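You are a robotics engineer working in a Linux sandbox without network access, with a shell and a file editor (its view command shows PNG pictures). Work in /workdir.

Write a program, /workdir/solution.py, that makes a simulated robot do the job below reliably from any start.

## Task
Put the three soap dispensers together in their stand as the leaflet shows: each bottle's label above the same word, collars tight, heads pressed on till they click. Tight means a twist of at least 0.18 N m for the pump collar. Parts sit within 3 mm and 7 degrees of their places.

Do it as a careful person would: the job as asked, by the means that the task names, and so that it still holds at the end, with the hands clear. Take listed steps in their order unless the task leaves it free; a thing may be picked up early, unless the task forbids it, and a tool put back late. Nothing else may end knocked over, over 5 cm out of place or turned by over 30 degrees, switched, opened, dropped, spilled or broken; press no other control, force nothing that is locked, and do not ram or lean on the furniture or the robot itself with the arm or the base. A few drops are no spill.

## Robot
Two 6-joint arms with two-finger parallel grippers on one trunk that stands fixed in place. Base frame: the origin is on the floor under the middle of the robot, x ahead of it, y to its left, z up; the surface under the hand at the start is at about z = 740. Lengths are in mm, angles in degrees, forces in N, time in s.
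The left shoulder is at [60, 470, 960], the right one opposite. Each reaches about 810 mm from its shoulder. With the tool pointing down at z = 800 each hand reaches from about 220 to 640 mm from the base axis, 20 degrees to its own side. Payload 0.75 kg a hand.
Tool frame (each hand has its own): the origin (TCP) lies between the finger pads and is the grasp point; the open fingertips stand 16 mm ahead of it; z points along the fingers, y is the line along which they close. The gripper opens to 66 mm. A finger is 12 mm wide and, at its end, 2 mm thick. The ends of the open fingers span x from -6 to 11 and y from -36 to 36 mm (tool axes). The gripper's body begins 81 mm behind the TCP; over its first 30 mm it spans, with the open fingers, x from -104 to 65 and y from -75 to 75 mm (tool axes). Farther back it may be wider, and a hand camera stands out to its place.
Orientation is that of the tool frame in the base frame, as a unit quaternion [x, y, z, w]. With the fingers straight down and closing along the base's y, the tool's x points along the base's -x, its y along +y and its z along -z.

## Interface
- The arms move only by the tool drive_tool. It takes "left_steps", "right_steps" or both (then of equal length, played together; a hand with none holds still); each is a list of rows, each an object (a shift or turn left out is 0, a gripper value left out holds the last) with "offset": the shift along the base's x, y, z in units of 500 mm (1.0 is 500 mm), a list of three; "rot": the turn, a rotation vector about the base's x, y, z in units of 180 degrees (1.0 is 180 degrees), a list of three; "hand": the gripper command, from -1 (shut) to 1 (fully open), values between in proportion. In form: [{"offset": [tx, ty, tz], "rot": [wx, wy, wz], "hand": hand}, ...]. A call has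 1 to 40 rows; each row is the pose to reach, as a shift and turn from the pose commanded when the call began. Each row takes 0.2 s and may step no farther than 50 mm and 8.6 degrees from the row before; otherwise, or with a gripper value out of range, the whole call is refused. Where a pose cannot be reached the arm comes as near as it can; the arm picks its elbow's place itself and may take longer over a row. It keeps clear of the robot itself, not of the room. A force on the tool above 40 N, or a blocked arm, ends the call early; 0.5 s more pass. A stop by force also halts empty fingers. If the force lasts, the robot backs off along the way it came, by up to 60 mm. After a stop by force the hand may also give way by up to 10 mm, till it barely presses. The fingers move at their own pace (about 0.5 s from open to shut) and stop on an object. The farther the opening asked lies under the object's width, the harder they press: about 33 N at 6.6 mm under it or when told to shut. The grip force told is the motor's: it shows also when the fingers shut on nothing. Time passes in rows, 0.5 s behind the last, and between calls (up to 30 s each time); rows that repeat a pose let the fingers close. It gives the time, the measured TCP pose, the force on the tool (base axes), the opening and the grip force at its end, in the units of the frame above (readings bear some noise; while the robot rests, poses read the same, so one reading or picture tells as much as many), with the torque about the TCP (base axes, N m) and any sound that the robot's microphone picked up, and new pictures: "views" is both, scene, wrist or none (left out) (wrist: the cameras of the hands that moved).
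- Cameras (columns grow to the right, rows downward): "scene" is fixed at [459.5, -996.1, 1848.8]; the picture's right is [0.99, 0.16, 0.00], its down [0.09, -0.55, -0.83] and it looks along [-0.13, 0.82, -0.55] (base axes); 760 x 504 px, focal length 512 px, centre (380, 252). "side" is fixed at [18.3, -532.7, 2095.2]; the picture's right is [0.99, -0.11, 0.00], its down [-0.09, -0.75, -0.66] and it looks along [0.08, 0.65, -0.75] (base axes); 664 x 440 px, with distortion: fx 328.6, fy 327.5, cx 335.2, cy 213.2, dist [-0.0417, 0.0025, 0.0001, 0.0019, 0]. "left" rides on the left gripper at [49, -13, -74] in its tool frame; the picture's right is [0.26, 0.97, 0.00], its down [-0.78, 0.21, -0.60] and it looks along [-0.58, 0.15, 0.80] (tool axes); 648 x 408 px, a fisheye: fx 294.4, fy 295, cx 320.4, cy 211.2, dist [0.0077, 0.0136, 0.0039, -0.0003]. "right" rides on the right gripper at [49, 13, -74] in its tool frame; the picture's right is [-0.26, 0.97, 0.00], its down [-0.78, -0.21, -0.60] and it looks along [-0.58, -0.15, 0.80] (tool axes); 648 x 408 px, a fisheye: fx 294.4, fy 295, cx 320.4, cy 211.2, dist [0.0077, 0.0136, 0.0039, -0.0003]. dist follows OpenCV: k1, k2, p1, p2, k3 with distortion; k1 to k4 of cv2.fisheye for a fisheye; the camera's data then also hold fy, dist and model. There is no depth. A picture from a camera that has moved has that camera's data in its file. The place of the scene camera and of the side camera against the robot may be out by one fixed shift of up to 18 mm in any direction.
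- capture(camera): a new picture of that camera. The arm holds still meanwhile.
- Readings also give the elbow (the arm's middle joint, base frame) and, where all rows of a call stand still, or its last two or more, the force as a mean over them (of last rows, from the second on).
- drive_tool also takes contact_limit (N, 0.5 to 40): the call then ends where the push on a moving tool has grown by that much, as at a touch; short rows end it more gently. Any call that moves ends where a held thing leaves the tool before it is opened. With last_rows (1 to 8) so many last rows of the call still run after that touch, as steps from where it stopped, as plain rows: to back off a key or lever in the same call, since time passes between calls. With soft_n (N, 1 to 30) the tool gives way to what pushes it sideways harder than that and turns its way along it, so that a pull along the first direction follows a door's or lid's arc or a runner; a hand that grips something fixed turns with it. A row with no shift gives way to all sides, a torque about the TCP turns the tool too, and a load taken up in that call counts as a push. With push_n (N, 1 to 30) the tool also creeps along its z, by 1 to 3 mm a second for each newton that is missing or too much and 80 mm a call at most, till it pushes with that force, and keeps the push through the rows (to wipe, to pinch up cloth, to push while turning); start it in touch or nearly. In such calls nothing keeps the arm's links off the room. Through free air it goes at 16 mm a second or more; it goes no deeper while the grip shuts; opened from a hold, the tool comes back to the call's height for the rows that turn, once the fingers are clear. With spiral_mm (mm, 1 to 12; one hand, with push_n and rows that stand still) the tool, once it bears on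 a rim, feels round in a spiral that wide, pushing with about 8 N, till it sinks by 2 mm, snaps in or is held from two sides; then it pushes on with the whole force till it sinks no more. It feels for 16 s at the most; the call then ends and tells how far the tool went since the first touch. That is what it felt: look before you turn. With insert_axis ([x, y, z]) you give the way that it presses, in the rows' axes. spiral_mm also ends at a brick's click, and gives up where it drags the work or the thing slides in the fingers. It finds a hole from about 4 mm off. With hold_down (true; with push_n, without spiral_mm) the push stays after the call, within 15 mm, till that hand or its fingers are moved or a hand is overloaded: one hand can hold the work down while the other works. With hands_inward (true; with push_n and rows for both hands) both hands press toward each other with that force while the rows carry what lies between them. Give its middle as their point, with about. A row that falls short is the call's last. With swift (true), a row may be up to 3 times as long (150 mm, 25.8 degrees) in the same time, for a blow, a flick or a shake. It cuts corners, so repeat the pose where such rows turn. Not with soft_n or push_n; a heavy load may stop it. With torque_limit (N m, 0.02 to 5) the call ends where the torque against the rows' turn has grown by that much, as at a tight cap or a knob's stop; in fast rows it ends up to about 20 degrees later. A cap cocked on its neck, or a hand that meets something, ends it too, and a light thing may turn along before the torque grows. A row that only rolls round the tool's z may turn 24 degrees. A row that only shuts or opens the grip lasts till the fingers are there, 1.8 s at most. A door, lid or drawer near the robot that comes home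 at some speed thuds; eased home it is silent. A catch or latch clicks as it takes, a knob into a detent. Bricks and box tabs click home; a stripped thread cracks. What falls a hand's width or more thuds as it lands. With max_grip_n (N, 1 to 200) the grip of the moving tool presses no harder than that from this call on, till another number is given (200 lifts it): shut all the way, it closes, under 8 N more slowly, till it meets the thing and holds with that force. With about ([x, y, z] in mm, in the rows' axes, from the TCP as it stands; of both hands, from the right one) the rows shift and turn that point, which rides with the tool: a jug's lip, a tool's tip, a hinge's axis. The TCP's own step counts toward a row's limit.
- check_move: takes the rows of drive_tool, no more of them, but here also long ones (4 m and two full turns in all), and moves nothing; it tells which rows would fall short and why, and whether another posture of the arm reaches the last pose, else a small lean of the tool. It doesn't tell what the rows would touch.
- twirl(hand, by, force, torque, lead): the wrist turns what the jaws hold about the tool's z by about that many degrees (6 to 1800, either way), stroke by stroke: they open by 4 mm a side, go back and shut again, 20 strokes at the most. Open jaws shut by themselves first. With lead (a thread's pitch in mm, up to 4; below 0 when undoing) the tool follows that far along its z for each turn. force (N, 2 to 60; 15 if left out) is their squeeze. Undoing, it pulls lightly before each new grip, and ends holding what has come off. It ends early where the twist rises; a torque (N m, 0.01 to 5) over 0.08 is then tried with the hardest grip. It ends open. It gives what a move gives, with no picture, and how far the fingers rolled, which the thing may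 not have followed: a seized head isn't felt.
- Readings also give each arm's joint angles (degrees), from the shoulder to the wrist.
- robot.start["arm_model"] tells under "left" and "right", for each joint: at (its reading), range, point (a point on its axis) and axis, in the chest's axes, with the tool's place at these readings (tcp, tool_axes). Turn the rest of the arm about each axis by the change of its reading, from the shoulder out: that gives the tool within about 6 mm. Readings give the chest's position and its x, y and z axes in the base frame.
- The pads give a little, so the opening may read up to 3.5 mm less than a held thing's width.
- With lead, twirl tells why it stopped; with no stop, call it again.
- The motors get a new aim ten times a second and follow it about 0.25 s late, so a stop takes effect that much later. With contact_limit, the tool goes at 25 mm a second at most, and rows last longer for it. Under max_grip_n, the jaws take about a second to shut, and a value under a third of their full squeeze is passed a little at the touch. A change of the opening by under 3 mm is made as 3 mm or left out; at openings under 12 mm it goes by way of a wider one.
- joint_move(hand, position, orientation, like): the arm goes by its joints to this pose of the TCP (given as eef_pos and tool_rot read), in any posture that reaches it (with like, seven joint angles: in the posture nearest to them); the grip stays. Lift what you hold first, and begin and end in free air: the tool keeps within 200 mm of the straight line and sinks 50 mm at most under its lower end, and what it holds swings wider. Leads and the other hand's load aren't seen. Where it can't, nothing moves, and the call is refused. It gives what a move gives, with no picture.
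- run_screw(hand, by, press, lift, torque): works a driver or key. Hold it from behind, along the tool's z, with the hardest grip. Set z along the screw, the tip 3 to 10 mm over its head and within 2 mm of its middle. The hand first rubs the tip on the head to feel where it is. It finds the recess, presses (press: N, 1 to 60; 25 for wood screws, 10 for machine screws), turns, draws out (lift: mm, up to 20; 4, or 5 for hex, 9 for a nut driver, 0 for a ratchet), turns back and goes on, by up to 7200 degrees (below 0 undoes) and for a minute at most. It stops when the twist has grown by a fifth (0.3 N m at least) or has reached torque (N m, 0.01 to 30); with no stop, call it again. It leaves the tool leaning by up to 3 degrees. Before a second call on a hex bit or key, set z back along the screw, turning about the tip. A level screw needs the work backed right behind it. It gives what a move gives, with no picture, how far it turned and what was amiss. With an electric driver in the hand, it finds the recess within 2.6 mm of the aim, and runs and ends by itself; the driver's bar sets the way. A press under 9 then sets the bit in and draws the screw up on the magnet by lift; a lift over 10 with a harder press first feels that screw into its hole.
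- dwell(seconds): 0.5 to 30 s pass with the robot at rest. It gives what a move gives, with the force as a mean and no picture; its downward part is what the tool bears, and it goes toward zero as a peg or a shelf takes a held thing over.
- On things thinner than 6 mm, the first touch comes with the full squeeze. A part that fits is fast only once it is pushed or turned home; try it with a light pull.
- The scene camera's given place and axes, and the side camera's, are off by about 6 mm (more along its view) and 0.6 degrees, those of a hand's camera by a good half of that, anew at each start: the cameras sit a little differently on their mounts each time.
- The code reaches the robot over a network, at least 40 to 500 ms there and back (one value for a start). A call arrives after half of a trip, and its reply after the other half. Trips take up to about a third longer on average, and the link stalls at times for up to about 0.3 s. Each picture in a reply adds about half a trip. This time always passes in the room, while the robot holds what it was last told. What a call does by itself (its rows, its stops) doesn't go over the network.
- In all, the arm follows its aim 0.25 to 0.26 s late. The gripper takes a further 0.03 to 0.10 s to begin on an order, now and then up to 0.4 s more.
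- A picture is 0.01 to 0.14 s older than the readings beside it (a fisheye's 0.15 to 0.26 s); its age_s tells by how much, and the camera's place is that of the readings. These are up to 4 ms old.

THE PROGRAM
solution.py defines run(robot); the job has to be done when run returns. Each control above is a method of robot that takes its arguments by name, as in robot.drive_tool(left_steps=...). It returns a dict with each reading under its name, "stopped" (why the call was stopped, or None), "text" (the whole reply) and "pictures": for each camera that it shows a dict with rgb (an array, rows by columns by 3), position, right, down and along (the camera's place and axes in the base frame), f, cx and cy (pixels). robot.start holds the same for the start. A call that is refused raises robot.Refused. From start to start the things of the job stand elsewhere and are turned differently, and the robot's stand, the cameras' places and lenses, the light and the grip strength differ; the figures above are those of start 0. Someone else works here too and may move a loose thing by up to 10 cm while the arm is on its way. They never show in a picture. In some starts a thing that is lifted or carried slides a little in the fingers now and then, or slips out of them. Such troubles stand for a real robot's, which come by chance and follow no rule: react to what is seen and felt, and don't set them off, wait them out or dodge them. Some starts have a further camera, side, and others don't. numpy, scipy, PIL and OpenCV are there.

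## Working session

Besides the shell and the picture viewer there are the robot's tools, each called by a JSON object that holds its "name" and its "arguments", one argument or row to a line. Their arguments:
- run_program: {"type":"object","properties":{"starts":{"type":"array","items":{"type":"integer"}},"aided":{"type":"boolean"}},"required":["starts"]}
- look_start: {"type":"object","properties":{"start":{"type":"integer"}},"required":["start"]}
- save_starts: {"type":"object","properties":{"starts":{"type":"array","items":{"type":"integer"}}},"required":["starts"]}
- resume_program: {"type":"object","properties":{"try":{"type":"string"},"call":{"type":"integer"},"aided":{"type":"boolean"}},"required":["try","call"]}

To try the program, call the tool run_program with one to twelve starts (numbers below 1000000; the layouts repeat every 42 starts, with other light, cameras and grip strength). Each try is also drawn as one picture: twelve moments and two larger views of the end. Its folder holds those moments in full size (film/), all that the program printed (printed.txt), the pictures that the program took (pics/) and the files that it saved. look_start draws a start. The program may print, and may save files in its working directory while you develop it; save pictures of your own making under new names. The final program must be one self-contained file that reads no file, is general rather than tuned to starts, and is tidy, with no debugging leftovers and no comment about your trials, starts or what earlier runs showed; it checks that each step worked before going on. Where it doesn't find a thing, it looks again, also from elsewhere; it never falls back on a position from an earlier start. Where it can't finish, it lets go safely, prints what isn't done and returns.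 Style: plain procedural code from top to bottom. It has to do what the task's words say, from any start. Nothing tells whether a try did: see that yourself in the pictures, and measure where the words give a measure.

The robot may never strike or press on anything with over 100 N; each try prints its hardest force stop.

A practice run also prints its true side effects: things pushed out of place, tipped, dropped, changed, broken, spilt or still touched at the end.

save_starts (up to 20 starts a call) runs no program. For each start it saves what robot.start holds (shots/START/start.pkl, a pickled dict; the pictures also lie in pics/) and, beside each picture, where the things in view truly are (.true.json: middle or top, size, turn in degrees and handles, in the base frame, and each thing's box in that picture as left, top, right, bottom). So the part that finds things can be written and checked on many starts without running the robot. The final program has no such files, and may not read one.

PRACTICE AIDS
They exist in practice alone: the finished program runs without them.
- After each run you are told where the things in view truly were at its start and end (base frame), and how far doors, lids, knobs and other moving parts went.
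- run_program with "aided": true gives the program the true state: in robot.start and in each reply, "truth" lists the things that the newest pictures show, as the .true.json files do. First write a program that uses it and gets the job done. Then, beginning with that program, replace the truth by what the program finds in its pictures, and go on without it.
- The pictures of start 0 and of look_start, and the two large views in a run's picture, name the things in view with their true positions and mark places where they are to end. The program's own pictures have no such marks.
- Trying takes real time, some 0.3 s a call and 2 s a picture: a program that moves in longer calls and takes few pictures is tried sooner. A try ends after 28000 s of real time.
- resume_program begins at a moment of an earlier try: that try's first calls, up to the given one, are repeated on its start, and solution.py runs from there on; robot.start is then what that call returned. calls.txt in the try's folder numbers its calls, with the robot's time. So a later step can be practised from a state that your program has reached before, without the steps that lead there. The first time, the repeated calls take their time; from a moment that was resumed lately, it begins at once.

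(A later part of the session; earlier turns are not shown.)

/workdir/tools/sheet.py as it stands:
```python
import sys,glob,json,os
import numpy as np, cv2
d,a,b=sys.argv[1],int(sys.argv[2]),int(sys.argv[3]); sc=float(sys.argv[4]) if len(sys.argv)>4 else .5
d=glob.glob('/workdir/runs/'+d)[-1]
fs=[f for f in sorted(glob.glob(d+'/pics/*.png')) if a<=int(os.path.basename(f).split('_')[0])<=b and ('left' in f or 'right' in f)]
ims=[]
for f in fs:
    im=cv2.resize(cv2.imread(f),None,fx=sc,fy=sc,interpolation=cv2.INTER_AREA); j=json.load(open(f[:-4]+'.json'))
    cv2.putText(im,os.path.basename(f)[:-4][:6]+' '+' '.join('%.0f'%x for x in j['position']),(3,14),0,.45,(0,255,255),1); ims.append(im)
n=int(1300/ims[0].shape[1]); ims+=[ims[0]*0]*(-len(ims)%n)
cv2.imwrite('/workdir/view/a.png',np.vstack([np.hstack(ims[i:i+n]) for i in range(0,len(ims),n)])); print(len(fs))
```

```bash
cd /workdir; wc -l src/*.py; cat src/i_handle.py
```

```text
   112 src/a_kin.py
   209 src/b_motion.py
   173 src/c_camera.py
   184 src/d_shapes.py
   176 src/e_room.py
   231 src/f_plan.py
   345 src/g_find.py
   205 src/h_search.py
   518 src/i_handle.py
   183 src/j_stand.py
   104 src/k_run.py
  2440 total


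# ---------------------------------------------------------------- picking up and putting down

def keep_hold(thing, p, R):
    thing['hold'] = {'p': R.T @ (thing['p'] - p), 'R': R.T @ thing['R']}


def follow_tool(thing, p, R):
    thing['p'], thing['R'] = p + R @ thing['hold']['p'], R @ thing['hold']['R']


def is_gripping(hand, width):
    return width - 5 < opening(hand) < width + 2.5


def back_off(hand, height=38):
    """Straight up with the fingers as they are; then they open wide for a picture."""
    goal, R = place_of(hand) + height * UP, pose(hand)[1]
    if line_path(hand, goal, R, TIP, 15):
        unhindered(slide(hand, goal, R, speed=15, gap=66, late=True, views='wrist'))
    else:
        rise(hand, gap=66, late=True, views='wrist')


def grip_place(thing, R):
    p = on_thing(thing, thing['contact'])
    return p + raised(thing, p, R) * UP


def fit_anew(thing, views, spread, covers):
    """As fit. The cap of an upright head matches whichever way its spout is thought to point, so all ways are tried."""
    seen = fit(thing, views, spread, covers)
    if thing['kind'] != 'head' or is_tilted(seen):
        return seen
    ways = [fit(dict(seen, R=seen['R'] @ rot_z(yaw)), views, np.zeros(6), covers, 0) for yaw in range(0, 360, 4)]
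    scores = np.array([way['score'] for way in ways])
    peaks = np.argsort(-scores * (scores >= ndimage.maximum_filter1d(scores, 3, mode='wrap')))[:5]
    best = max((fit(ways[k], views, [1.2, 1.2, 1, 0, 0, 2.5], covers) for k in peaks), key=lambda way: way['score'])
    return best if best['score'] > seen['score'] + .03 else seen


def fit_loose(thing, views, spread):
    """As fit_anew, for a thing that lies about. A ring looks much the same either way up, so both ways are tried."""
    covers = standing_things([thing])
    seen = fit_anew(thing, views, spread, covers)
    if thing['kind'] not in ('seal', 'collar') or abs(seen['R'][2, 2]) < .95:
        return seen
    R = seen['R'] @ rot_y(180)
    other = fit(dict(seen, R=R, p=middle_of(seen) - R @ seen['middle']), views, [2, 2, .7, 0, 0, 0], covers)
    # The inside of an upturned collar lies in the shade.
    return max(seen, other, key=lambda way: way['score'] - .04 * way['R'][2, 2] * (thing['kind'] == 'collar'))


def pick(thing, plan):
    thing.update(plan['pinch'])
    hand, kind, point, askew = plan['hand'], thing['kind'], contact_on_tool(thing), is_askew(thing)
    R, tilted = thing['R'] @ plan['grip'], is_tilted(thing)
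    travel(hand, joints_for(hand, grip_place(thing, R) + 45 * approach(thing, R), R, point), gap=66, views='wrist')
    spread = [2, 2, .7, 2.5 * tilted, 2.5 * tilted, 2 * (kind in GRIP_YAWS)]
    seen = fit_loose(thing, [S['view'][hand]], spread)
    if seen['score'] < np.clip(thing['score'] - .04, FAINT[kind] - .08, FAINT[kind]):
        S['empty'].append(middle_of(thing))
        # A pump in the rack moves only with the rack, so then all is looked for afresh.
        S['misses'] += 3 if kind == 'pump' and not tilted else 1
        lose(thing, 'is no longer where it was')
    S['misses'], turn = 0, norm(rotvec(seen['R'] @ thing['R'].T))
    thing.update(seen, source={'p': seen['p'], 'R': seen['R']}, askew=askew, spare=None, returns=0)
    if turn > (90 if tilted else 12):
        square_up(thing)
        raise Trouble('the %s is turned otherwise than was thought' % kind)
    R = R if askew and kind != 'bottle' else thing['R'] @ plan['grip']
    p = grip_place(thing, R)
    unhindered(slide(hand, p + (2 if kind == 'seal' else 1) * UP, R, point, 15, gap=thing['gap']))
    settle(hand, p, R, point, 1.5, 1 if kind == 'seal' else 2)
    hold_still(hand, 0, max_grip_n=min(GRIPS[kind][3], 15 if askew and kind != 'bottle' else 200))
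    if not (is_gripping(hand, thing['width']) or askew and 5 < opening(hand) < thing['gap'] - 3):
        S['empty'] += [middle_of(thing)] if opening(hand) < 3 else []
        hold_still(hand, max(opening(hand), thing['gap']))
        back_off(hand)
        lose(thing, 'did not come between the fingers')
    keep_hold(thing, *pose(hand))
    thing['hold']['p'][1] -= on_thing(thing['hold'], thing['contact'])[1]
    S['held'][hand] = thing
    if kind == 'pump' and not tilted:
        unhindered(slide(hand, place_of(hand, point) + 85 * UP, pose(hand)[1], point, 20))


def look_at_load(hand):
    """Measure in the newest picture how the held thing sits between the fingers."""
    thing, view = S['held'][hand], S['view'][hand]
    kind, axes = thing['kind'], view['tool'][1]
    follow_tool(thing, *view['tool'])
    held = dict(thing, pivot=thing['contact'])
    seen = fit(held, [view], [1.5, .5, .7, .5, .5 if kind == 'seal' else 1.5, 1], axes=axes)
    if seen['score'] < PLAIN[kind] + .04 or thing['askew']:
        for spread in ([3, .7, 2.5, 1.5, 6, 1.5], [4, .7, 3, 3, 14, 3]):
            slipped = fit(held, [view], spread, axes=axes)
            seen = slipped if slipped['score'] > seen['score'] + .05 else seen
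    if seen['count'] > 15:
        if seen['score'] < FAINT[kind] - .04:
            raise Trouble('the %s does not show between the fingers as it should' % kind)
        thing.update(p=seen['p'], R=seen['R'])
        keep_hold(thing, *view['tool'])


def carry_to(hand, p, R, level=0., speed=10, within=0.):
    """Bring the held thing to a pose; its point at that level counts. Returns how much too high it stays."""
    hold = S['held'][hand]['hold']
    point, p, R = on_thing(hold, level * UP), p + level * R[:, 2], R @ hold['R'].T
    unhindered(slide(hand, p, R, point, speed))
    if within and place_of(hand, point)[2] - p[2] < 5:
        settle(hand, p, R, point, within, 1.8, 4)
    return place_of(hand, point)[2] - p[2]


def let_go(hand):
    thing = S['held'][hand]
    hold_still(hand, max(thing['width'], opening(hand)) + (9 if thing['kind'] == 'bottle' or thing['askew'] else 4.5))
    S['held'][hand] = None
    back_off(hand)


def set_down(hand, p, R, height=45):
    """Put the held thing on the ground, or back into the rack, and see how it has come to rest."""
    thing = S['held'][hand]
    kind, hold = thing['kind'], thing['hold']
    over = joints_for(hand, p + height * UP, R @ hold['R'].T, hold['p'], -6)
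    travel(hand, over, views='wrist')
    if height > 45:
        carry_to(hand, p + 78 * UP, R, -73, within=2)
    elif not thing['returns']:
        look_at_load(hand)
        R = forward(hand, over + S['offset'][hand])[1] @ thing['hold']['R'] if tilt_of(R) > 3 else R
        R = R if joints_for(hand, p, R @ thing['hold']['R'].T, thing['hold']['p']) is not None else thing['R']
        p = at_rest(thing, p + R @ thing['middle'], R)['p']
    carry_to(hand, p + 2 * UP, R, speed=8)
    let_go(hand)
    resting = dict(thing, p=p, R=R)
    if height == 45 and tilt_of(R) < 40:
        resting = at_rest(thing, middle_of(resting), rot(unit(np.cross(R[:, 2], UP)) * tilt_of(R)) @ R)
    far = 2.5 + thing['radius'] * np.radians(tilt_of(R)) / 2
    spread = [far, far, .7, 0, 0, 3 * (kind in GRIP_YAWS)]
    thing.update(resting)
    thing.update(fit_loose(thing, [S['view'][hand]], spread))
    if thing['score'] < (PLAIN if thing['askew'] else FAINT)[kind] or is_tilted(thing):
        forget(thing)
        S['lost'].append(middle_of(thing))
    square_up(thing)


def relay(thing, plan):
    pick(thing, plan)
    thing['spare'] = plan
    set_down(plan['hand'], plan['p'], plan['R'])


def put_back(hand):
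    """After trouble: find out whether the hand still holds its thing, and if so put it where it can stay."""
    thing = S['held'][hand]
    hold_still(hand)
    follow_tool(thing, *pose(hand))
    if opening(hand) < 6 or thing['returns'] > 3:
        let_go(hand)
        lose(thing, 'has left the hand')
    place = thing['spare'] or thing['source']
    thing['returns'] += 1
    set_down(hand, place['p'], place['R'], 88 if thing['kind'] == 'pump' and not is_tilted(place) else 45)


def riders_of(rack):
    return [pump for pump in of_kind('pump') if distance(rack['shape'], in_thing(rack, middle_of(pump))) < 0]


def move_rack(goals):
    """Carry the pumps' rack to the handiest of some goals (cost, place), if that can be done."""
    rack = of_kind('rack')[0]
    riders = riders_of(rack)

    def places(held, grip):
        return [(cost, p + held['contact'], rack['R'] @ grip) for cost, p in goals]
    plan = plan_transfer(rack, planned_grips, places, standing_things([rack]), standing_things([rack, *riders]), 45)
    if plan['cost'] == np.inf:
        return False
    for pump in riders:
        forget(pump)
    S['lost'] += [plan['p']] if riders else []
    S['rack_home'] = rack['p'] if S['rack_home'] is None else S['rack_home']
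    relay(rack, plan)
    return True


def set_rack_aside(part):
    """If a part could be taken but for the rack, move that to a level, free place out of the arm's way."""
    rack, goals = of_kind('rack')[0], []
    others = standing_things([part, rack, *riders_of(rack)])
    plan = plan_relay(part, others)
    plan = plan_retrieval(part, others) if plan['cost'] == np.inf else plan
    if plan['cost'] == np.inf:
        return False
    held, hand, R = dict(part, **plan['pinch']), plan['hand'], part['R'] @ plan['grip']
    places = [grip_place(held, R) + away * approach(held, R) for away in (0, 45)]
    arm = [arm_balls(hand, joints_for(hand, p, R, contact_on_tool(held), -9), 66) for p in places]
    taken = np.vstack([on_thing(thing, thing['skin']) for thing in others + [part]])
    for shift in box_points((-280, 0), (-450, 450), (0, 0), step=20)[::2]:
        ghost = dict(rack, p=(rack['p'] + shift) * [1, 1, 0] + ground_under(rack['p'] + shift) * UP)
        skin = on_thing(ghost, ghost['skin'])
        level = inside_board(skin).min() > -10 or inside_board(skin).max() < -15 and over_table(skin).all()
        room = min((distance(ghost['shape'], in_thing(ghost, points)) - radius).min() for points, radius in arm)
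        if level and room > 12 and distance(ghost['shape'], in_thing(ghost, taken) * [1, 1, 0]).min() > 15:
            goals.append((norm(shift) / 10 + max(0, 35 - room), ghost['p']))
    return move_rack(goals)


def return_rack():
    if S['rack_home'] is not None:
        if not of_kind('rack'):
            look_again()
        if any(norm(rack['p'] - S['rack_home']) > 20 for rack in of_kind('rack')) and not move_rack([(0, S['rack_home'])]):
            raise Trouble('the rack cannot be put back')


# ---------------------------------------------------------------- fitting the parts

STEPS = ('bottle', 'seal', 'pump', 'collar', 'spring', 'head')
# A part's seat over the origin of the one before it, how high over its seat it is measured, and the room it needs.
SEATS = {'bottle': (12, 38, 70), 'seal': (100.6, 21, 42), 'pump': (9, 88, 95), 'collar': (-11.6, 58, 70),
         'spring': (18, 40, 50), 'head': (33.5, 25, 45)}
# The way down: heights over the seat, the level on the part that has to be in line there, and within how many mm.
STAGES = {'bottle': [(26, 0, .9), (2, 0, 0)], 'seal': [(9.5, 0, .7), (3.2, 0, 0)],
          'pump': [(78, -73, 2.5), (29, -25, .8), (2, -25, 0)], 'collar': [(32, 15, 1.5), (21.5, 15, .6), (7, 15, 0)],
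          'spring': [(28, 0, 1.2), (18, 0, .8), (3, 0, 0)], 'head': [(13, 0, .7), (5, 0, 0)]}


def seat_in(pocket):
    """Where the next part of a dispenser goes."""
    stack = S['stacks'][pocket]
    below = stack[3] if len(stack) == 5 else stack[-1] if stack else None
    foot = on_thing(of_kind('stand')[0], [0, (pocket - 1) * PITCH, 0]) if below is None else below['p']
    return foot + SEATS[STEPS[len(stack)]][0] * UP


def plan_fitting(thing, pocket, others):
    stand, seat = of_kind('stand')[0], seat_in(pocket)
    spins = [0] if thing['kind'] in GRIP_YAWS else SPINS

    def places(held, grip):
        return [(0, seat + held['contact'], stand['R'] @ rot_z(spin) @ grip) for spin in spins if tilt_of(-grip) < 60]
    return plan_transfer(thing, planned_grips, places, others, apart_from(seat, others), SEATS[thing['kind']][2], 260)


def viewing_posture(hand, seat, R):
    """Over the seat, and so far aside that the camera sees it past the held part."""
    thing = S['held'][hand]
    hold, tool = thing['hold'], R @ thing['hold']['R'].T
    over = seat + SEATS[thing['kind']][1] * UP
    eye, sight = over + tool @ (S['mount'][hand][0] - hold['p']), tool @ rot_y(-10) @ UP
    target = seat + (10 if thing['kind'] in ('collar', 'seal') else 0) * UP
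    back = unit(tool[:, 0] * [1, 1, 0])
    aside = (target - eye - sight * (target - eye)[2] / sight[2]) @ back
    aside = -26 if thing['kind'] == 'bottle' else np.clip(aside, -45, 45)
    for share in (1, .6, .3):
        q = joints_for(hand, over + share * aside * back, tool, hold['p'])
        if q is not None and clearance(hand, q, opening(hand), standing_things())[1] > 6:
            return q
    return joints_for(hand, over, tool, hold['p'], -6)


def look_at_seat(hand, pocket):
    """Measure in the newest picture where the part is that takes the held one."""
    stack = S['stacks'][pocket]
    below = stack[min(len(stack), 4) - 1] if stack else of_kind('stand')[0]
    spin = .4 * (below['kind'] in ('stand', 'bottle'))
    seen = fit(below, [S['view'][hand]], [1.8, 1.8, 1.2, 0, 0, spin], covers_of(below))
    if seen['count'] > 20:
        if seen['score'] < FAINT[below['kind']]:
            S['doubt'].append(pocket)
            raise Trouble('the %s does not show where it was' % below['kind'])
        below.update(seen)


def press_home(hand, snaps):
    hold = S['held'][hand]['hold']
    for force in (12, 16, 22, 28):
        if S['snaps'] == snaps:
            bear_down(hand, force, on_thing(hold, 16 * UP), 1)


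def lower_onto(hand, seat, R):
    """Down the stages; where the part catches, up again and a little aside. Returns whether it went all the way."""
    stages = STAGES[S['held'][hand]['kind']]
    for aside in ((0, 0), (1.2, 0), (-1.2, 0), (0, 1.2), (0, -1.2)):
        goal = seat + R @ [*aside, 0]
        if all(carry_to(hand, goal + height * UP, R, level, 10 if within else 6, within) < 5.5
               for height, level, within in stages):
            return True
        carry_to(hand, goal + stages[0][0] * UP, R)
        hold_still(hand, views='wrist')
        look_at_load(hand)
    return False


def inspect(part, stack, views):
    """Whether a part sits on its seat. Its pose is updated either way; one that doesn't show at all is lost."""
    kind, covers = part['kind'], covers_of(part)
    spin, depth = 2 * (kind in GRIP_YAWS), 1 if kind == 'spring' else 2.5
    for last in (False, True):
        views = views + (look_round(middle_of(part) + 8 * UP, 2, 10 + 50 * (kind == 'bottle')) if last or not views else [])
        level = fit_anew(part, views, [1.8, 1.8, depth, 0, 0, 2 * spin], covers)
        free = level
        for size in (1.5, 3):
            seen = fit(part, views, [size, size, 2 * size, 4 * size, 4 * size, spin], covers)
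            # An outline that is mostly hidden matches too easily.
            seen['score'] -= .25 * max(0, 1 - seen['count'] / max(level['count'], 1))
            free = seen if seen['score'] > free['score'] else free
        astray = tilt_of(free['R']) > 6 or norm(free['p'] - part['p']) > 5
        if level['score'] > max(FAINT[kind], free['score'] - .05 if astray else 0) and level['p'][2] < part['p'][2] + 4:
            if (last or level['score'] > PLAIN[kind]) and flange_shows(level, views):
                part.update(level)
                return True
    if part['clicked']:
        return True
    S['unseated'].append((stack, dict(stack.pop())))
    part.update(free)
    if square_up(part)['score'] < FAINT[kind] or not flange_shows(part, views):
        lose(part, 'is not on its seat')
    return False


def spout_error(head):
    return rotvec(head['R'] @ of_kind('stand')[0]['R'].T)[2]


def points_astray(stack):
    return len(stack) == len(STEPS) and abs(spout_error(stack[-1])) > min(3.5 + stack[-1]['turns'], 6)


def aim_spout(stack):
    """Take a head that is on, and turn it till its spout points the stand's way."""
    head, stand, others = stack[-1], of_kind('stand')[0], standing_things([stack[-1]])

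    def places(held, grip):
        return [(0, head['p'] + held['contact'], stand['R'] @ grip)]
    plan = plan_transfer(head, planned_grips, places, others, apart_from(head['p'], others), 45)
    if plan['cost'] == np.inf:
        raise Trouble('no arm can turn the head')
    head.update(plan['pinch'], turns=head['turns'] + 1)
    hand, point, R = plan['hand'], contact_on_tool(head), head['R'] @ plan['grip']
    travel(hand, joints_for(hand, grip_place(head, R) + 45 * UP, R, point), gap=66, views='wrist')
    seen = fit_anew(head, [S['view'][hand]], [2, 2, 1, 0, 0, 2], others)
    if seen['score'] > FAINT['head']:
        head.update(seen)
    unhindered(slide(hand, grip_place(head, R), R, point, 12, gap=head['gap']))
    settle(hand, grip_place(head, R), R, point, 1, 2, 3)
    hold_still(hand, 0, max_grip_n=10)
    path = line_path(hand, place_of(hand, point), rot_z(-spout_error(head)) @ pose(hand)[1], point, 2)
    if path and is_gripping(hand, head['width']):
        drive({hand: path + path[-1:]})
        head['R'] = stand['R']
    hold_still(hand, head['gap'], firm=0)
    back_off(hand)
    inspect(head, stack, [S['view'][hand]])


def fit_part(thing, pocket, plan):
    hand, kind, stack = plan['hand'], thing['kind'], S['stacks'][pocket]
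    pick(thing, plan)
    travel(hand, viewing_posture(hand, seat_in(pocket), plan['R']), views='wrist')
    look_at_load(hand)
    look_at_seat(hand, pocket)
    seat, snaps = seat_in(pocket), S['snaps']
    R = rot_z(heading(plan['R'][:, 0])) if kind not in GRIP_YAWS else of_kind('stand')[0]['R']
    carry_to(hand, seat + SEATS[kind][1] * UP, R, speed=12)
    if not lower_onto(hand, seat, R):
        raise Trouble('the %s does not go onto its seat' % kind)
    if kind == 'head':
        press_home(hand, snaps)
    thing.update(p=seat + {'collar': 6, 'head': .5}.get(kind, 0) * UP, R=R, turned=0, tight=False, turns=0,
                 clicked=kind == 'head' and S['snaps'] > snaps)
    stack.append(thing)
    let_go(hand)
    if not inspect(thing, stack, [S['view'][hand]]):
        raise Trouble('the %s sits askew' % kind)
    if kind == 'head' and not thing['clicked']:
        stack.pop()
        raise Trouble('the head did not click')


def install(kind):
    """Fit one more part of a kind, or move it to where that is easier: first any that is on the stand, then the hardest."""
    parts = loose_parts(kind)
    pockets = [k for k, stack in enumerate(S['stacks']) if len(stack) == STEPS.index(kind)]
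    shares = [list(enumerate(order)) for order in itertools.permutations(pockets, len(parts))]
    if kind == 'bottle':
        shares = [[(k, of_kind('stand')[0]['colours'].index(bottle['colour'])) for k, bottle in enumerate(parts)]]
        for bottle in parts:
            if not is_tilted(bottle):
                look_for_label(bottle)
    plans = {}
    for k, pocket in set(itertools.chain(*shares)):
        ready = (kind == 'pump' or not is_tilted(parts[k])) and (kind != 'bottle' or label_known(parts[k]))
        plans[k, pocket] = plan_fitting(parts[k], pocket, standing_things([parts[k]])) if ready else {'cost': np.inf}
    share = min(shares, key=lambda pairs: sum(min(plans[pair]['cost'], 130) for pair in pairs))
    for k, pocket in sorted(share, key=lambda pair: (-over_stand(middle_of(parts[pair[0]])), -plans[pair]['cost'])):
        part, plan = parts[k], plans[k, pocket]
        if plan['cost'] > 85 and (kind != 'pump' or plan['cost'] == np.inf):
            detour = plan_relay(part, standing_things([part]), lambda moved, others: plan_fitting(moved, pocket, others))
            if detour['cost'] < 2 * plan['cost'] - 40:
                return relay(part, detour)
        if plan['cost'] < np.inf:
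            return fit_part(part, pocket, plan)
    for part in parts:
        plan = plan_retrieval(part, standing_things([part]))
        if plan['cost'] < np.inf:
            return relay(part, plan)
    rack = of_kind('rack')[0]
    shut_in = [part for part in parts if 0 < distance(rack['shape'], in_thing(rack, middle_of(part))) < 130]
    if not (shut_in and set_rack_aside(shut_in[0])):
        lose(parts[S['troubles'] % len(parts)], 'is out of reach')


def loose_parts(kind):
    return [thing for thing in of_kind(kind) if not any(is_among(thing, stack) for stack in S['stacks'])]


# ---------------------------------------------------------------- tightening a collar

# A collar is run down with a light grip by this many degrees. Then it is drawn up to the higher of these twists (N m);
# the lower one will do if the fingers slip.
RUN_DOWN, TIGHT, TIGHT_ENOUGH = 690, .26, .2
THREAD = 3 / 360
FINGER_ENDS = np.array([0, 0, 16.])


def twist_felt(hand):
    return -np.dot(S['reply'][hand + '_wrist_torque'], pose(hand)[1][:, 2])


def turn_collar(hand, collar, angle, step, **options):
    before = S['q'][hand][5]
    reply = roll(hand, angle, step, **options)
    collar['turned'] += SIDE[hand] * (S['q'][hand][5] - before)
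    return reply['stopped']


def draw_tight(hand, collar):
    """Turn slowly till the twist rises, and then bit by bit till it is enough or falls again."""
    turn_collar(hand, collar, 6, 1.6)
    friction = np.clip(twist_felt(hand), 0, .1)
    most = twist_felt(hand) - friction
    if most < .1 and not turn_collar(hand, collar, 70, 2, torque_limit=.2):
        return False
    for _ in range(6):
        if most > TIGHT or not is_gripping(hand, GRIPS['collar'][0]):
            break
        turn_collar(hand, collar, 2, 1.1)
        if most > max(TIGHT_ENOUGH, twist_felt(hand) - friction + .03):
            break
        most = max(most, twist_felt(hand) - friction)
    return most > TIGHT_ENOUGH


def collar_rim(stack):
    """Where the fingers' ends go on a collar, which sinks as it is turned."""
    return np.r_[stack[3]['p'][:2], stack[0]['p'][2] + 106.5 - min(6, THREAD * stack[3]['turned'])]


def upright(hand):
    return tool_frame(heading(-pose(hand)[1][:, 0]))


def look_at_collar(hand, stack):
    """Measure a collar from above. Where its bottle has jammed aslant in the pocket, that is drawn upright first."""
    collar, covers = stack[3], standing_things([stack[3]])
    for _ in range(3):
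        near, far = (fit(dict(collar, p=collar_rim(stack) - 2.5 * UP), [S['view'][hand]], spread, covers)
                     for spread in ([2.5, 2.5, 1.5, 0, 0, 0], [9, 9, 2, 4, 4, 0]))
        seen = far if far['score'] > near['score'] + .08 else near
        if seen['score'] < FAINT['collar'] or norm((seen['p'] - collar['p'])[:2]) < 5.5:
            break
        unhindered(slide(hand, np.r_[seen['p'][:2], collar_rim(stack)[2]], upright(hand), FINGER_ENDS, 12, gap=54))
        hold_still(hand, 0, max_grip_n=8)
        slide(hand, collar_rim(stack), upright(hand), FINGER_ENDS, 3)
        hold_still(hand, 54, firm=0)
        back_off(hand)
    if near['score'] < FAINT['collar']:
        S['doubt'].append([other is stack for other in S['stacks']].index(True))
        raise Trouble('the collar does not show where it was')
    collar.update(near)


def tighten(stack):
    collar = stack[3]
    hand = nearer_hand(collar['p'])
    over = joints_for(hand, collar_rim(stack) + 38 * UP, tool_frame(heading(collar['p'] - shoulder(hand))), FINGER_ENDS, -5)
    travel(hand, None if over is None else np.r_[over[:5], 0], gap=66, views='wrist')
    look_at_collar(hand, stack)
    unhindered(slide(hand, collar_rim(stack), upright(hand), FINGER_ENDS, 12, gap=54))
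    for _ in range(12):
        light = min(232, RUN_DOWN - collar['turned'])
        firm = light < 25
        roll(hand, -SIDE[hand] * S['q'][hand][5] - (25 if firm else light / 2))
        settle(hand, collar_rim(stack), upright(hand), FINGER_ENDS + [2.5 * firm, 0, 0], 1, 2.5, 3)
        hold_still(hand, 0, max_grip_n=200 if firm else 15)
        if is_gripping(hand, GRIPS['collar'][0]):
            if firm:
                collar['tight'] = draw_tight(hand, collar)
            elif turn_collar(hand, collar, light, 22, torque_limit=.15):
                collar['turned'] = max(collar['turned'], RUN_DOWN - 232)
        gripping = is_gripping(hand, GRIPS['collar'][0])
        hold_still(hand, 54, firm=0)
        if collar['tight'] or not gripping:
            break
    roll(hand, -SIDE[hand] * S['q'][hand][5])
    back_off(hand)
    look_at_collar(hand, stack)
    if not collar['tight']:
        raise Trouble('the collar has not come tight')
```

```bash
cd /workdir; cat src/h_search.py; python tools/sheet.py 031_start1468 296 313 0.66; cp view/a.png view/b.png; python tools/sheet.py 031_start1468 400 453 0.5
```

```text
# ---------------------------------------------------------------- looking round

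# Places, yaws and tilts of the left and the right tool from which their cameras take in the whole table.
SURVEY = [((330, 230, 1000, -10, -5), (330, -160, 1000, 10, -5)), ((320, 430, 1000, 0, -5), (320, 0, 1000, 0, -5)),
          ((340, 620, 1000, 15, 0), (430, -50, 990, 85, 5)), ((520, 660, 990, -60, 0), (480, -150, 990, 5, 10)),
          ((500, 520, 990, 85, -5), (480, -250, 990, 80, 0)), ((500, 420, 990, 0, 0), (470, -350, 990, 20, 0)),
          ((490, 300, 990, 80, 0), (330, -400, 1000, 0, -5)), ((480, 200, 990, -15, 10), (450, -280, 990, -75, 0)),
          ((430, 130, 990, -85, 0), (380, -330, 960, 30, 25)), ((330, 60, 1000, -10, 0), (400, -330, 960, -20, 20))]
# The nearest point, in tool axes, that the hand camera is aimed at, and the way to farther ones.
NEAR_SIGHT, FARTHER = np.array([-33., 0., 50.]), np.array([-.55, 0, .83])
# Scores of an outline that shows plainly, and of the faintest that is still believed.
PLAIN = {'bottle': .52, 'seal': .55, 'pump': .5, 'collar': .54, 'spring': .42, 'head': .56, 'stand': .5, 'rack': .3}
FAINT = {'bottle': .4, 'seal': .44, 'pump': .36, 'collar': .42, 'spring': .35, 'head': .44, 'stand': .42, 'rack': .2}


def survey():
    """Pictures of the whole table, each time from somewhat different poses."""
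    views, turn = [], (0, -20, 20)[S['surveys'] % 3]
    for pair in SURVEY:
        goals = {hand: joints_for(hand, np.array(place[:3]), tool_frame(place[3] + turn, place[4]), np.zeros(3))
                 for hand, place in zip(HANDS, pair)}
        if all(q is not None for q in goals.values()) and swing(goals, gap=66, views='wrist')['whole']:
            views += S['view'].values()
            for hand in HANDS:
                trim_aim(hand, goals[hand])
    S['surveys'] += 1
    return views


def look_round(point, count, far=0, shunned=()):
    """Pictures of a point from ways that differ from each other and from the shunned ones."""
    options, views, shunned, things = [], [], list(shunned), standing_things()
    lowest = 25 if len(of_kind('bottle')) == 3 else 125
    for hand, more, tilt, yaw in itertools.product(HANDS, (0, 40, 100), (0, -20, 20, 40), range(-180, 180, 30)):
        R, aim = tool_frame(yaw, tilt), NEAR_SIGHT + (far + more) * FARTHER
        q = joints_for(hand, point, R, aim, 4)
        if q is not None:
            options.append((hand, q, more, R @ (S['mount'][hand][0] - aim)))

    def cost(option):
        hand, q, more, sight = option
        likeness = max([unit(sight) @ way for way in shunned] + [.4])
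        return more / 100 + abs(q - S['q'][hand]).max() / 300 + 3 * likeness + .3 * is_parked(hand)
    for _ in range(count):
        for hand, q, _, sight in sorted(options, key=cost):
            above, beside = clearance(hand, q, 66, things)
            line = np.linspace(point + unit(sight) * (35 + far / 2), point + sight, 20)
            if above > lowest and beside > 15 and from_things(line, things) > 0:
                travel(hand, q, gap=66, views='wrist')
                views.append(S['view'][hand])
                shunned.append(unit(sight))
                break
    return views


def forget(thing):
    S['things'][:] = [other for other in S['things'] if other is not thing]


def lose(thing, why):
    """Give up what is known of a thing's place, so that it is looked for next."""
    forget(thing)
    S['lost'].append(middle_of(thing))
    raise Trouble('the %s %s' % (thing['kind'], why))


def square_up(thing):
    """Tell a pose so that the planned grips fit it: upright if nearly so, else with a round thing's y axis level."""
    middle, axis = middle_of(thing), thing['R'][:, 2]
    if thing['kind'] == 'spring':
        axis = axis * np.sign(axis @ (unit(shoulder(nearer_hand(middle)) - middle) + 2 * UP))
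    if axis[2] > .99:
        thing['R'] = rot_z(heading(thing['R'][:, 0]))
    elif thing['kind'] not in GRIP_YAWS:
        thing['R'] = rot_z(heading(axis)) @ rot_y(np.degrees(np.arccos(np.clip(axis[2], -1, 1))))
    thing['p'] = middle - thing['R'] @ thing['middle']
    return thing


def add_bottle(spot, colour, views):
    fixed = of_kind('stand') + of_kind('rack')
    bottle = find_pose(['bottle'], spot, views, fixed, [colour], [0])
    if bottle['score'] < PLAIN['bottle']:
        bottle = find_pose(['bottle'], spot, views, fixed, [colour], [0, 20, 45, 90])
    if bottle['score'] > .2:
        bottle.update(colour=colour, checked=bottle['score'] > PLAIN['bottle'] and not is_tilted(bottle))
        read_label(square_up(bottle), views)
        S['things'].append(bottle)


def is_taken(spot):
    middle = spot * [1, 1, 0] + (ground_under(spot) + 8) * UP
    under_one = any(norm((middle_of(thing) - spot)[:2]) < 15 for thing in S['things'])
    return under_one or from_things(middle[None], S['things']) < 4


def missing(kinds):
    return [kind for kind in kinds if len(of_kind(kind)) < 3]


def credit(part, scores):
    """How far a part's score lies over one of these; less where the fingers have found nothing before."""
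    if 'kind' not in part:
        return -1
    in_vain = sum(norm(middle_of(part) - place) < 20 for place in S['empty'])
    return part['score'] - scores[part['kind']] - .03 * min(3, in_vain)


def add_small_parts(views):
    """First those that plainly stand on the board, then others after a closer look, and faint ones last."""
    things, doubtful, faint = S['things'], [], []
    for height, spot, names, kinds in small_spots(views, things):
        if missing(kinds) and not is_taken(spot):
            part = find_pose(missing(kinds[:2]), spot, views, things, names, [0, 180])
            if credit(part, PLAIN) > 0 and not is_tilted(part) and inside_board(part['p']) > 0:
                things.append(square_up(part))
            else:
                doubtful.append((height + part['merit'], spot, names, kinds))
    doubtful = sorted([spot for spot in doubtful if missing(spot[3])], key=lambda spot: -spot[0])
    for _, spot, names, kinds in doubtful:
        if missing(kinds) and not is_taken(spot) and len(faint) < 2 + S['surveys']:
            seen = views + look_round(spot + (ground_under(spot) + 8) * UP, 2)
            part = find_pose(missing(kinds), spot, seen, things, names, [0, 180])
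            if credit(part, PLAIN) < .05:
                leaning = find_pose(missing(kinds), spot, seen, things, names, range(0, 181, 30))
                part = max(part, leaning, key=lambda pose: pose['merit'])
            (things if credit(part, PLAIN) > -.02 else faint).append(square_up(part) if 'kind' in part else part)
    least = .02 - .025 * max(0, S['surveys'] - 2)
    for part in sorted(faint, key=lambda part: -credit(part, FAINT)):
        if credit(part, FAINT) > least and missing([part['kind']]) and not is_taken(middle_of(part)):
            things.append(part)


def find_on_seats(views):
    """A part that seemed to have left its seat may be there after all."""
    for stack, part in S['unseated']:
        if part['kind'] in missing(['seal', 'pump', 'collar', 'spring']) and len(stack) == STEPS.index(part['kind']):
            near = best_views(views, middle_of(part) + 40 * UP * (part['kind'] == 'pump'))
            seen = fit(part, near, [2, 2, 1.5, 0, 0, 0], covers_of(part))
            if credit(seen, FAINT if part['kind'] in FLANGES else PLAIN) > .03 and flange_shows(seen, near, False):
                S['things'].append(seen)
                stack.append(seen)


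def search(views):
    """Add to the known things those that the pictures show."""
    things = S['things']
    find_on_seats(views)
    for spot, colour in bottle_spots(views, things):
        add_bottle(spot, colour, views)
    for kind, finder in (('stand', find_stand), ('rack', find_rack)):
        things += [] if of_kind(kind) else finder(views, things)
    things += find_racked_pumps(views, things)
    for bottle in [bottle for bottle in of_kind('bottle') if not bottle['checked']]:
        closer = look_round(middle_of(bottle), 2, 60)
        forget(bottle)
        add_bottle(middle_of(bottle) * [1, 1, 0], bottle['colour'], views + closer)
    for bottle in of_kind('bottle'):
        bottle['checked'] = True
    if missing(SMALL):
        add_small_parts(views)


def all_known():
    return not missing(STEPS) and of_kind('stand') and of_kind('rack')


def look_again():
    """Round the place where something went missing, else over the whole table; afresh if nothing is where it was."""
    afresh = S['misses'] > 2
    if S['lost'] and not afresh:
        search(look_round(S['lost'].pop() * [1, 1, 0] + S['board']['p'][2] * UP, 3, 130))
        return
    for hand in HANDS:
        park(hand)
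    views = survey()
    if afresh:
        placed = [*itertools.chain(*S['stacks'])] + of_kind('stand') * any(S['stacks'])
        S.update(things=placed, lost=[], misses=0)
        find_board(views)
        find_leaflets(views, matched_rays(views))
    search(views)


def look_for_label(bottle):
    for _ in range(3):
        if not label_known(bottle):
            blank = [bottle['R'] @ rot_z(90 * face)[:, 0] for face in range(4) if bottle['label'][face] < -.1]
            read_label(bottle, look_round(on_thing(bottle, [0, 0, 55]), 1, 70, blank + [UP]))


def measure_room():
    """Calibrate the arms and cameras on a survey, and find the board, the leaflets and the things."""
    views = list(S['view'].values()) + survey()
    matches = matched_rays(views)
    if not matches or calibrate(views, matches) < .4:
        raise Trouble('the pictures of the table do not agree')
    learn_wood(views)
    find_board(views)
    if S['board']['score'] < .35:
        raise Trouble('the board does not show')
    find_leaflets(views, matches)
    search(views)
4
16
```

```bash
cd /workdir; cat src/g_find.py
```

```text
# ---------------------------------------------------------------- finding things by their colours

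# Logarithms of red over green, of blue over green and of brightness, all against the board's wood.
PALETTE = {'wood': (0, 0, -.1), 'table': (-.29, .35, 0), 'grey': (-.11, .2, -.2), 'black': (-.08, .17, -1.2),
           'brown': (.17, -.06, -.85), 'red': (.62, .07, -.9), 'blue': (-.5, .66, -.55), 'green': (-.58, -.3, -.3),
           'orange': (.43, -.6, -.4)}
COLOURS = ('blue', 'green', 'orange')
SMALL = ('seal', 'pump', 'collar', 'spring', 'head')
# Colours, and the small parts that may show them.
LOOKS = ((('red',), ['seal']), (('black',), ['head', 'collar']), (('grey', 'black'), ['collar', 'spring', 'pump']))
# The height and the colours of a flange's top.
FLANGES = {'seal': (9, ('red',)), 'pump': (1.8, ('grey', 'table', 'wood'))}
CELL = 2.5
AREA = np.stack(np.meshgrid(np.arange(170, 760, CELL), np.arange(-680, 860, CELL), [0.], indexing='ij'), -1)[:, :, 0]


def learn_wood(views):
    """The wood's colour in each hand's camera."""
    middle = box_points((340, 460), (-200, 450), (752, 752), step=8)
    for hand in HANDS:
        seen = [(view, project(view, middle)) for view in views if view['hand'] == hand]
        S['wood'][hand] = np.median(np.vstack([sample(view['rgb'], pixels[None])[0][is_clear(view, pixels)]
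                                               for view, pixels in seen]), 0)


def colour_map(view):
    """For each pixel, the nearest colour's place in the palette."""
    if 'colours' not in view:
        soft = cv2.GaussianBlur(view['rgb'].astype(np.float32), (0, 0), .8)
        logs = np.log((soft + 8) / (S['wood'][view['hand']] + 8)) @ [[1, 0, 0], [-1, -1, .2], [0, 1, 0]]
        palette = np.array(list(PALETTE.values())) * [1, 1, .2]
        view['colours'] = (logs @ palette.T - (palette ** 2).sum(1) / 2).argmax(2).astype(np.uint8)
    return view['colours']


def coloured(places, names):
    return np.isin(places, [list(PALETTE).index(name) for name in names])


def paint(image, thing, view, corner=(0, 0)):
    for piece in thing['pieces']:
        pixels = (project(view, on_thing(thing, piece)) - corner) * 4
        cv2.fillConvexPoly(image, cv2.convexHull(pixels.round().astype(np.int32)), 1, shift=2)
    return image


def missing_colours(known):
    return [colour for colour in COLOURS if all(thing.get('colour') != colour for thing in known)]


def open_map(view, known):
    """The colours, but -1 where the fingers or known things are in the way. A missing bottle's colour always shows."""
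    hidden = np.zeros(view['rgb'].shape[:2], np.uint8)
    for thing in known:
        if (on_thing(thing, thing['skin']) - view['eye']).dot(view['axes'][:, 2]).min() > -20:
            paint(hidden, thing, view)
    hidden = cv2.dilate(hidden, np.ones((5, 5))) > coloured(colour_map(view), missing_colours(known))
    return np.where(clear_map(view) > hidden, colour_map(view).astype(np.int8), -1)


def votes(views, points, known=()):
    """For each colour, the share of the pictures that show it at these points; near ones count most."""
    flat = points.reshape(-1, 3).astype(np.float32)
    tally = np.zeros((len(PALETTE) + 1, len(flat)), np.float32)
    for view in views:
        weight = (62500 / np.maximum(((flat - view['eye'].astype(np.float32)) ** 2).sum(1), 62500)) ** 1.5
        near = np.flatnonzero(weight > .08)
        tally[pixel_values(open_map(view, known), project(view, flat[near])), near] += weight[near]
    return dict(zip(PALETTE, (tally[:-1] / (tally[:-1].sum(0) + .15)).reshape(-1, *points.shape[:-1])))


def find_box(merit, half, yaws, level):
    """Place and axes of the rectangle that has the most merit inside it and the least around it."""
    size, best = max(merit.shape) + 100, (-np.inf,)
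    for yaw in yaws:
        to_map = cv2.getRotationMatrix2D((size / 2, size / 2), yaw, 1)
        to_map[:, 2] += (np.array(merit.shape[::-1]) - size) / 2
        turned = cv2.warpAffine(merit.astype(np.float32), to_map, (size, size), flags=cv2.WARP_INVERSE_MAP + 1)
        inner, outer = (cv2.boxFilter(turned, -1, [int(h / CELL + rim) * 2 + 1 for h in half[::-1]], normalize=False)
                        for rim in (0, 4))
        _, most, _, place = cv2.minMaxLoc(2 * inner - outer)
        if most > best[0]:
            best = most, AREA[0, 0] + [*(to_map @ [*place, 1])[::-1] * CELL, level], rot_z(yaw)
    return best[1:]


def best_views(views, point, known=(), count=5):
    """The nearest pictures that show a point."""
    def remoteness(view):
        sight = np.linspace(point, view['eye'], 40)[2:]
        hidden = not is_clear(view, project(view, point)) or from_things(sight, known) < 0
        return norm(view['eye'] - point) + 1000 * hidden
    ranked = sorted((remoteness(view), k) for k, view in enumerate(views))
    return [views[k] for far, k in ranked[:count] if far < 700]


def find_board(views):
    """The board, and the part of the area that the table takes up."""
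    seen = votes(views, AREA + 748 * UP)
    p, R = find_box(seen['wood'] - .5, SHAPES['board']['blocks'][0][1][:2], np.arange(-8, 8.1, .5), 752)
    S['board'] = fit(new_thing('board', p, R), views, [3, 3, 3, 0, 0, .3])
    table = ndimage.binary_opening(seen['table'] > .6, iterations=2) & (inside_board(AREA) > -350)
    corners = cv2.convexHull(np.argwhere(table | (inside_board(AREA) > -20))[:, ::-1].astype(np.int32))
    S['table'] = ndimage.binary_erosion(cv2.fillConvexPoly(np.zeros(table.shape), corners, 1), iterations=2)


def find_leaflets(views, matches):
    """The leaning plane on which most of the features behind the board lie."""
    first, second, rays_a, rays_b = matches
    eyes, axes = np.array([view['eye'] for view in views]), np.array([view['axes'] for view in views])
    a, b = np.einsum('nij,nj->ni', axes[first], rays_a), np.einsum('nij,nj->ni', axes[second], rays_b)
    base, normal = eyes[second] - eyes[first], np.cross(a, b)
    points = eyes[first] + a * ((np.cross(base, b) * normal).sum(1) / (norm(normal) ** 2 + 1e-9))[:, None]
    points = points[(norm(normal) > .15) & (abs((unit(normal) * base).sum(1)) < 2) & (points[:, 2] > 770)]
    back = on_thing(S['board'], [175, 0, -BOARD_THICKNESS])
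    planes = [(back + [offset, 0, 0], rot_z(yaw) @ rot_y(-60) @ UP)
              for offset in range(10, 110, 2) for yaw in np.arange(-6, 6.1, .5)]
    S['leaflets'] = max(planes, key=lambda plane: np.exp(-((points - plane[0]) @ plane[1] / 3) ** 2).sum())
    S['table'] &= from_leaflets(AREA + back[2] * UP) > 3


def over_table(points):
    return pixel_values(S['table'], ((points - AREA[0, 0]) / CELL)[..., 1::-1])


def find_stand(views, known):
    """The stand, with its x axis toward the words, and the colour of each pocket's word."""
    level = S['board']['p'][2]
    seen = votes(views, AREA + (level + 18) * UP, known)
    merit = (seen['grey'] + seen['black'] - .3) * S['table']
    stand = new_thing('stand', *find_box(merit, (40, 135), range(-90, 90, 2), level))
    stand = fit(stand, best_views(views, middle_of(stand), known, 7), [4, 4, 1.5, 0, 0, 1.5], known)
    tags = np.array([box_points((32, 35), (k * PITCH - 15, k * PITCH + 15), (34, 34), step=3) for k in (-1, 0, 1)])
    sides = []
    for turned in (stand, dict(stand, R=stand['R'] @ rot_z(180))):
        seen = votes(views, on_thing(turned, tags), known)
        sides += [dict(turned, colours=order, words=np.mean([seen[name][k].mean() for k, name in enumerate(order)]))
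                  for order in itertools.permutations(COLOURS)]
    stand = max(sides, key=lambda side: side['words'])
    return [stand] if stand['score'] > .35 and stand['words'] > .15 else []


def find_rack(views, known):
    level = S['board']['p'][2]
    merit = (votes(views, AREA + (level + 4) * UP, known)['brown'] - .3) * (inside_board(AREA) > -25)
    rack = new_thing('rack', *find_box(merit, (45, 95), range(-90, 90, 2), level))
    rack = fit(rack, best_views(views, middle_of(rack), known, 7), [5, 4, 1, 0, 0, 2], known)
    return [rack] if rack['score'] > .25 else []


def flange_shows(part, views, if_unseen=True):
    """Whether a seal's or a pump's flange has its colour from above; a bare neck or hole has much the same outline."""
    if part['kind'] not in FLANGES:
        return True
    level, names = FLANGES[part['kind']]
    ring, shares = on_thing(part, [rot_z(angle) @ [9.5, 0, level] for angle in range(0, 360, 20)]), []
    for view in views:
        pixels = project(view, ring)
        if is_clear(view, pixels).mean() > .7 and unit(view['eye'] - part['p']) @ part['R'][:, 2] > .5:
            shares.append(coloured(pixel_values(colour_map(view), pixels)[is_clear(view, pixels)], names).mean())
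    return np.median(shares) > .4 if shares else if_unseen


def find_racked_pumps(views, known):
    pumps = []
    for rack in of_kind('rack', known):
        for hole in on_thing(rack, [[0, -55, 86], [0, 0, 86], [0, 55, 86]]):
            if all(norm(pump['p'] - hole) > 20 for pump in of_kind('pump', known)):
                near = best_views(views, hole + 15 * UP)
                pump = fit(new_thing('pump', hole, np.eye(3)), near, [2.5, 2.5, 1.5, 0, 0, 0], known)
                pumps += [pump] if pump['score'] > .4 and flange_shows(pump, near) else []
    return pumps[:3 - len(of_kind('pump', known))]


def at_rest(thing, spot, R):
    """A copy of a thing, turned so and resting on the ground or the stand with its middle over a spot."""
    thing = dict(thing, R=R, p=spot - R @ thing['middle'])
    skin = on_thing(thing, thing['skin'])
    return dict(thing, p=thing['p'] + (ground_under(skin, -3) + over_stand(skin) - skin[:, 2]).max() * UP)


def overlap(thing, windows):
    """How well a thing's silhouette matches the patches of its colour, from 0 to 1."""
    both, either = 0, 1
    for view, corner, shown, open_ in windows:
        drawn = (paint(np.zeros(shown.shape, np.uint8), thing, view, corner) > 0) & open_
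        both, either = both + (drawn & shown).sum(), either + (drawn | shown).sum()
    return both / either


def windows_round(middle, radius, views, known, names):
    """In each picture, the filled patches of some colours about a place. Grey ones count only before the table."""
    windows = []
    for view in views:
        scale = 294 / norm(view['eye'] - middle)
        low, high = (np.maximum(project(view, middle) + side * scale * radius, 0).astype(int) for side in (-1, 1))
        places = open_map(view, known)[low[1]:high[1], low[0]:high[0]]
        if min(places.shape) > 4:
            open_ = places >= 0
            if 'grey' in names:
                rays = to_rays(view, np.indices(places.shape)[::-1].transpose(1, 2, 0) + low) @ view['axes'].T
                drop = view['eye'][2] - S['board']['p'][2] + BOARD_THICKNESS
                open_ &= over_table(view['eye'] + rays * drop / np.maximum(-rays[..., 2:], .01))
            shown = (coloured(places, names) & open_).astype(np.uint8)
            for way, size in ((cv2.MORPH_CLOSE, 3 * scale), (cv2.MORPH_OPEN, 2 * scale)):
                shown = cv2.morphologyEx(shown, way, np.ones([int(size / 2) * 2 + 3] * 2))
                shown = ndimage.binary_fill_holes(shown).astype(np.uint8)
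            windows.append((view, low, (shown > 0) & open_, open_))
    return windows


def match_silhouette(thing, spot, tilt, windows):
    """Resting poses near a spot, leaning by about so much, whose silhouettes match: one for either way round."""
    spins = {'bottle': range(0, 90, 18), 'head': range(0, 360, 24)}.get(thing['kind'], [0])
    lean, random = bool(tilt % 180), np.random.default_rng(0)
    guesses = [at_rest(thing, spot, rot_z(yaw) @ rot_y(tilt) @ rot_z(spin))
               for yaw in range(0, 360 if lean else 1, 20) for spin in spins[::1 + 2 * lean]]
    poses = []
    for _ in range(1 + lean):
        best = max((dict(guess, match=overlap(guess, windows)) for guess in guesses), key=lambda guess: guess['match'])
        for size in np.geomspace(.3, .03, 110 if lean else 40):
            turn = rot(random.normal(0, 70 * size, 3) * [lean, lean, 1])
            guess = at_rest(thing, middle_of(best) + random.normal(0, size * thing['radius'] / 2, 3), turn @ best['R'])
            guess['match'] = overlap(guess, windows)
            best = max(best, guess, key=lambda pose: pose['match'])
        poses.append(dict(best, spread=[2.5, 2.5, 1.5 + lean, 5 * lean, 5 * lean, 4]))
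        axis, middle = best['R'][:, 2], middle_of(best)
        guesses = [at_rest(thing, middle + shift * axis, rot(180 * about) @ best['R'])
                   for shift in np.linspace(-.3, .3, 5) * thing['radius'] for about in (UP, best['R'][:, 0])]
    return poses


def match_edges(thing, spot, tilt, views):
    """The same by outlines, for things whose colour doesn't mark them off. A leaning head rests on its spout."""
    head, lean = thing['kind'] == 'head', bool(tilt % 180)
    slant, turn = (9 if tilt % 90 else 5 * head * lean), 12 * (head or lean)
    poses = [fit(at_rest(thing, spot, rot_z(yaw) @ rot_y(tilt) @ rot_z(spin)), views[:2],
                 [5, 5, 1 + slant / 3, slant, slant, turn], rounds=3)
             for yaw in range(0, 360 if turn else 1, 30 if head else 45) for spin in ((76, -76) if head and lean else [0])]
    return [dict(pose, match=pose['score'], spread=[2, 2, 1.5, slant / 2, slant / 2, turn / 2.4])
            for pose in sorted(poses, key=lambda pose: -pose['score'])[:2]]


def likeliest(groups):
    poses = sorted(itertools.chain(*groups), key=lambda pose: -pose['match'])
    return [pose for pose in poses[:5] if pose['match'] > max(.2, poses[0]['match'] - .15)]


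def share_of(name, thing, views):
    """How much of a thing's silhouette has a colour."""
    places = [colour_map(view)[paint(np.zeros_like(clear_map(view)), thing, view) & clear_map(view) > 0] for view in views]
    return coloured(np.concatenate([[0], *places]), [name]).mean()


def could_be(part, views, known):
    """Whether a small part has the colour of its kind and a place of its own."""
    black, red = (share_of(name, part, views) > .3 for name in ('black', 'red'))
    apart = all(norm(middle_of(part) - middle_of(other)) > 14 for other in known)
    return apart and black == (part['kind'] == 'head') and (part['kind'] == 'seal' or not red)


def find_pose(kinds, spot, views, known, names, tilts):
    """Of some kinds of thing, leaning by one of the tilts, what best explains the pictures at a spot."""
    big = 'bottle' in kinds
    middle = spot + (ground_under(spot) + (40 if big else 9)) * UP
    views, best = best_views(views, middle, known), {'merit': 0, 'score': 0}
    windows = windows_round(middle, 85 if big else 60 if 'pump' in kinds else 32, views, known, names)
    dark = share_of('black', at_rest(new_thing('spring', spot, np.eye(3)), spot, np.eye(3)), views)
    for kind in kinds:
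        if not big and (dark < .1 if kind == 'head' else dark > .5):
            continue
        thing, guesses = new_thing(kind, spot, np.eye(3)), []
        leans = [tilt for tilt in tilts if kind != 'spring' or tilt <= 90]
        if kind not in ('collar', 'spring') or len(tilts) < 3:
            guesses += likeliest([match_silhouette(thing, spot, tilt, windows) for tilt in leans])
        if kind in ('collar', 'spring', 'head') and len(tilts) > 2:
            guesses += likeliest([match_edges(thing, spot, tilt, views) for tilt in leans])
        if kind in ('collar', 'spring', 'seal'):
            guesses += [dict(at_rest(thing, spot, rot_y(tilt)), spread=[4, 4, 1.5, 0, 0, 0])
                        for tilt in leans if tilt % 180 == 0]
        for guess in guesses:
            guess = fit(guess, views, guess['spread'], known)
            covered = overlap(guess, windows)
            unlikely = .04 * (guess['spread'][3] > 0) + .1 * (big and tilt_of(guess['R']) > 110)
            guess['merit'] = guess['score'] + .2 * covered - unlikely
            if guess['count'] > 40 and covered > .06 and (big or could_be(guess, views, known)):
                best = max(best, guess, key=lambda pose: pose['merit'])
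    return best


def peaks(merit, blur, least, count):
    smooth = cv2.GaussianBlur(merit, (0, 0), blur / CELL)
    tops = (smooth == ndimage.maximum_filter(smooth, int(4 * blur / CELL) + 1)) & (smooth > least)
    order = np.argsort(-smooth[tops])[:count]
    return AREA[tops][order], smooth[tops][order]


def read_label(bottle, views):
    """Add what pictures show of the four faces, and turn the bottle's x axis to the likeliest label."""
    patch, frame = box_points((25, 25), (-13, 13), (42, 70), step=5), box_points((25, 25), (-13, 13), (14, 26), step=5)
    evidence = np.array(bottle.get('label', np.zeros(4)))
    for face in range(4):
        turned = dict(bottle, R=bottle['R'] @ rot_z(90 * face))
        for view in views:
            facing = unit(view['eye'] - on_thing(turned, [25, 0, 55])) @ turned['R'][:, 0]
            if facing > .15:
                inner, outer = (pixel_values(open_map(view, ()), project(view, on_thing(turned, points)))
                                for points in (patch, frame))
                white = coloured(inner, ('grey', 'table', 'wood')).mean() * coloured(outer, [bottle['colour']]).mean()
                evidence[face] += facing * (white ** 2 - coloured(inner, [bottle['colour']]).mean() ** 2)
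    face = evidence.argmax()
    bottle.update(R=bottle['R'] @ rot_z(90 * face), label=np.roll(evidence, -face))


def label_known(bottle):
    return bottle['label'][0] - bottle['label'][1:].max() > .15


def bottle_spots(views, known):
    """For each missing bottle, where its colour shows most."""
    level, wanted = S['board']['p'][2], missing_colours(known)
    seen = [votes(views, AREA + (level + height) * UP, known) for height in (12, 35, 60) if wanted]
    in_front = from_leaflets(AREA + (level + 60) * UP) > 0
    return [(spot, colour) for colour in wanted
            for spot in peaks(np.mean([layer[colour] ** 3 for layer in seen], 0) * in_front, 15, .1, 1)[0]]


def small_spots(views, known):
    """Where small parts may lie, the plainest first, with their colours and kinds. Long streaks don't count."""
    inside, level, spots = inside_board(AREA), S['board']['p'][2], []
    high, low = (votes(views, AREA + (level + height) * UP, known) for height in (7, -5))
    high['grey'] += high['table'] * (inside > 8)
    high['red'] *= 1.5
    on_leaflets = from_leaflets(AREA + (level - 12) * UP) < 6
    in_view = ndimage.binary_dilation(S['table'], iterations=5) & (S['table'] | on_leaflets)
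    for names, kinds in LOOKS:
        on_board, beside_board = (sum(layer[name] for name in names) for layer in (high, low))
        merit = np.maximum(on_board * (inside > -12), beside_board * (inside < 3))
        streaks = np.maximum(ndimage.median_filter(merit, (1, 41)), ndimage.median_filter(merit, (61, 1)))
        merit = (merit ** 2 - streaks ** 2) * in_view
        spots += [(height, spot, names + ('table',) * int('grey' in names and inside_board(spot) > 35), kinds)
                  for spot, height in zip(*peaks(merit, 5.5, .05, 5 * len(kinds)))]
    return sorted(spots, key=lambda spot: -spot[0])
```

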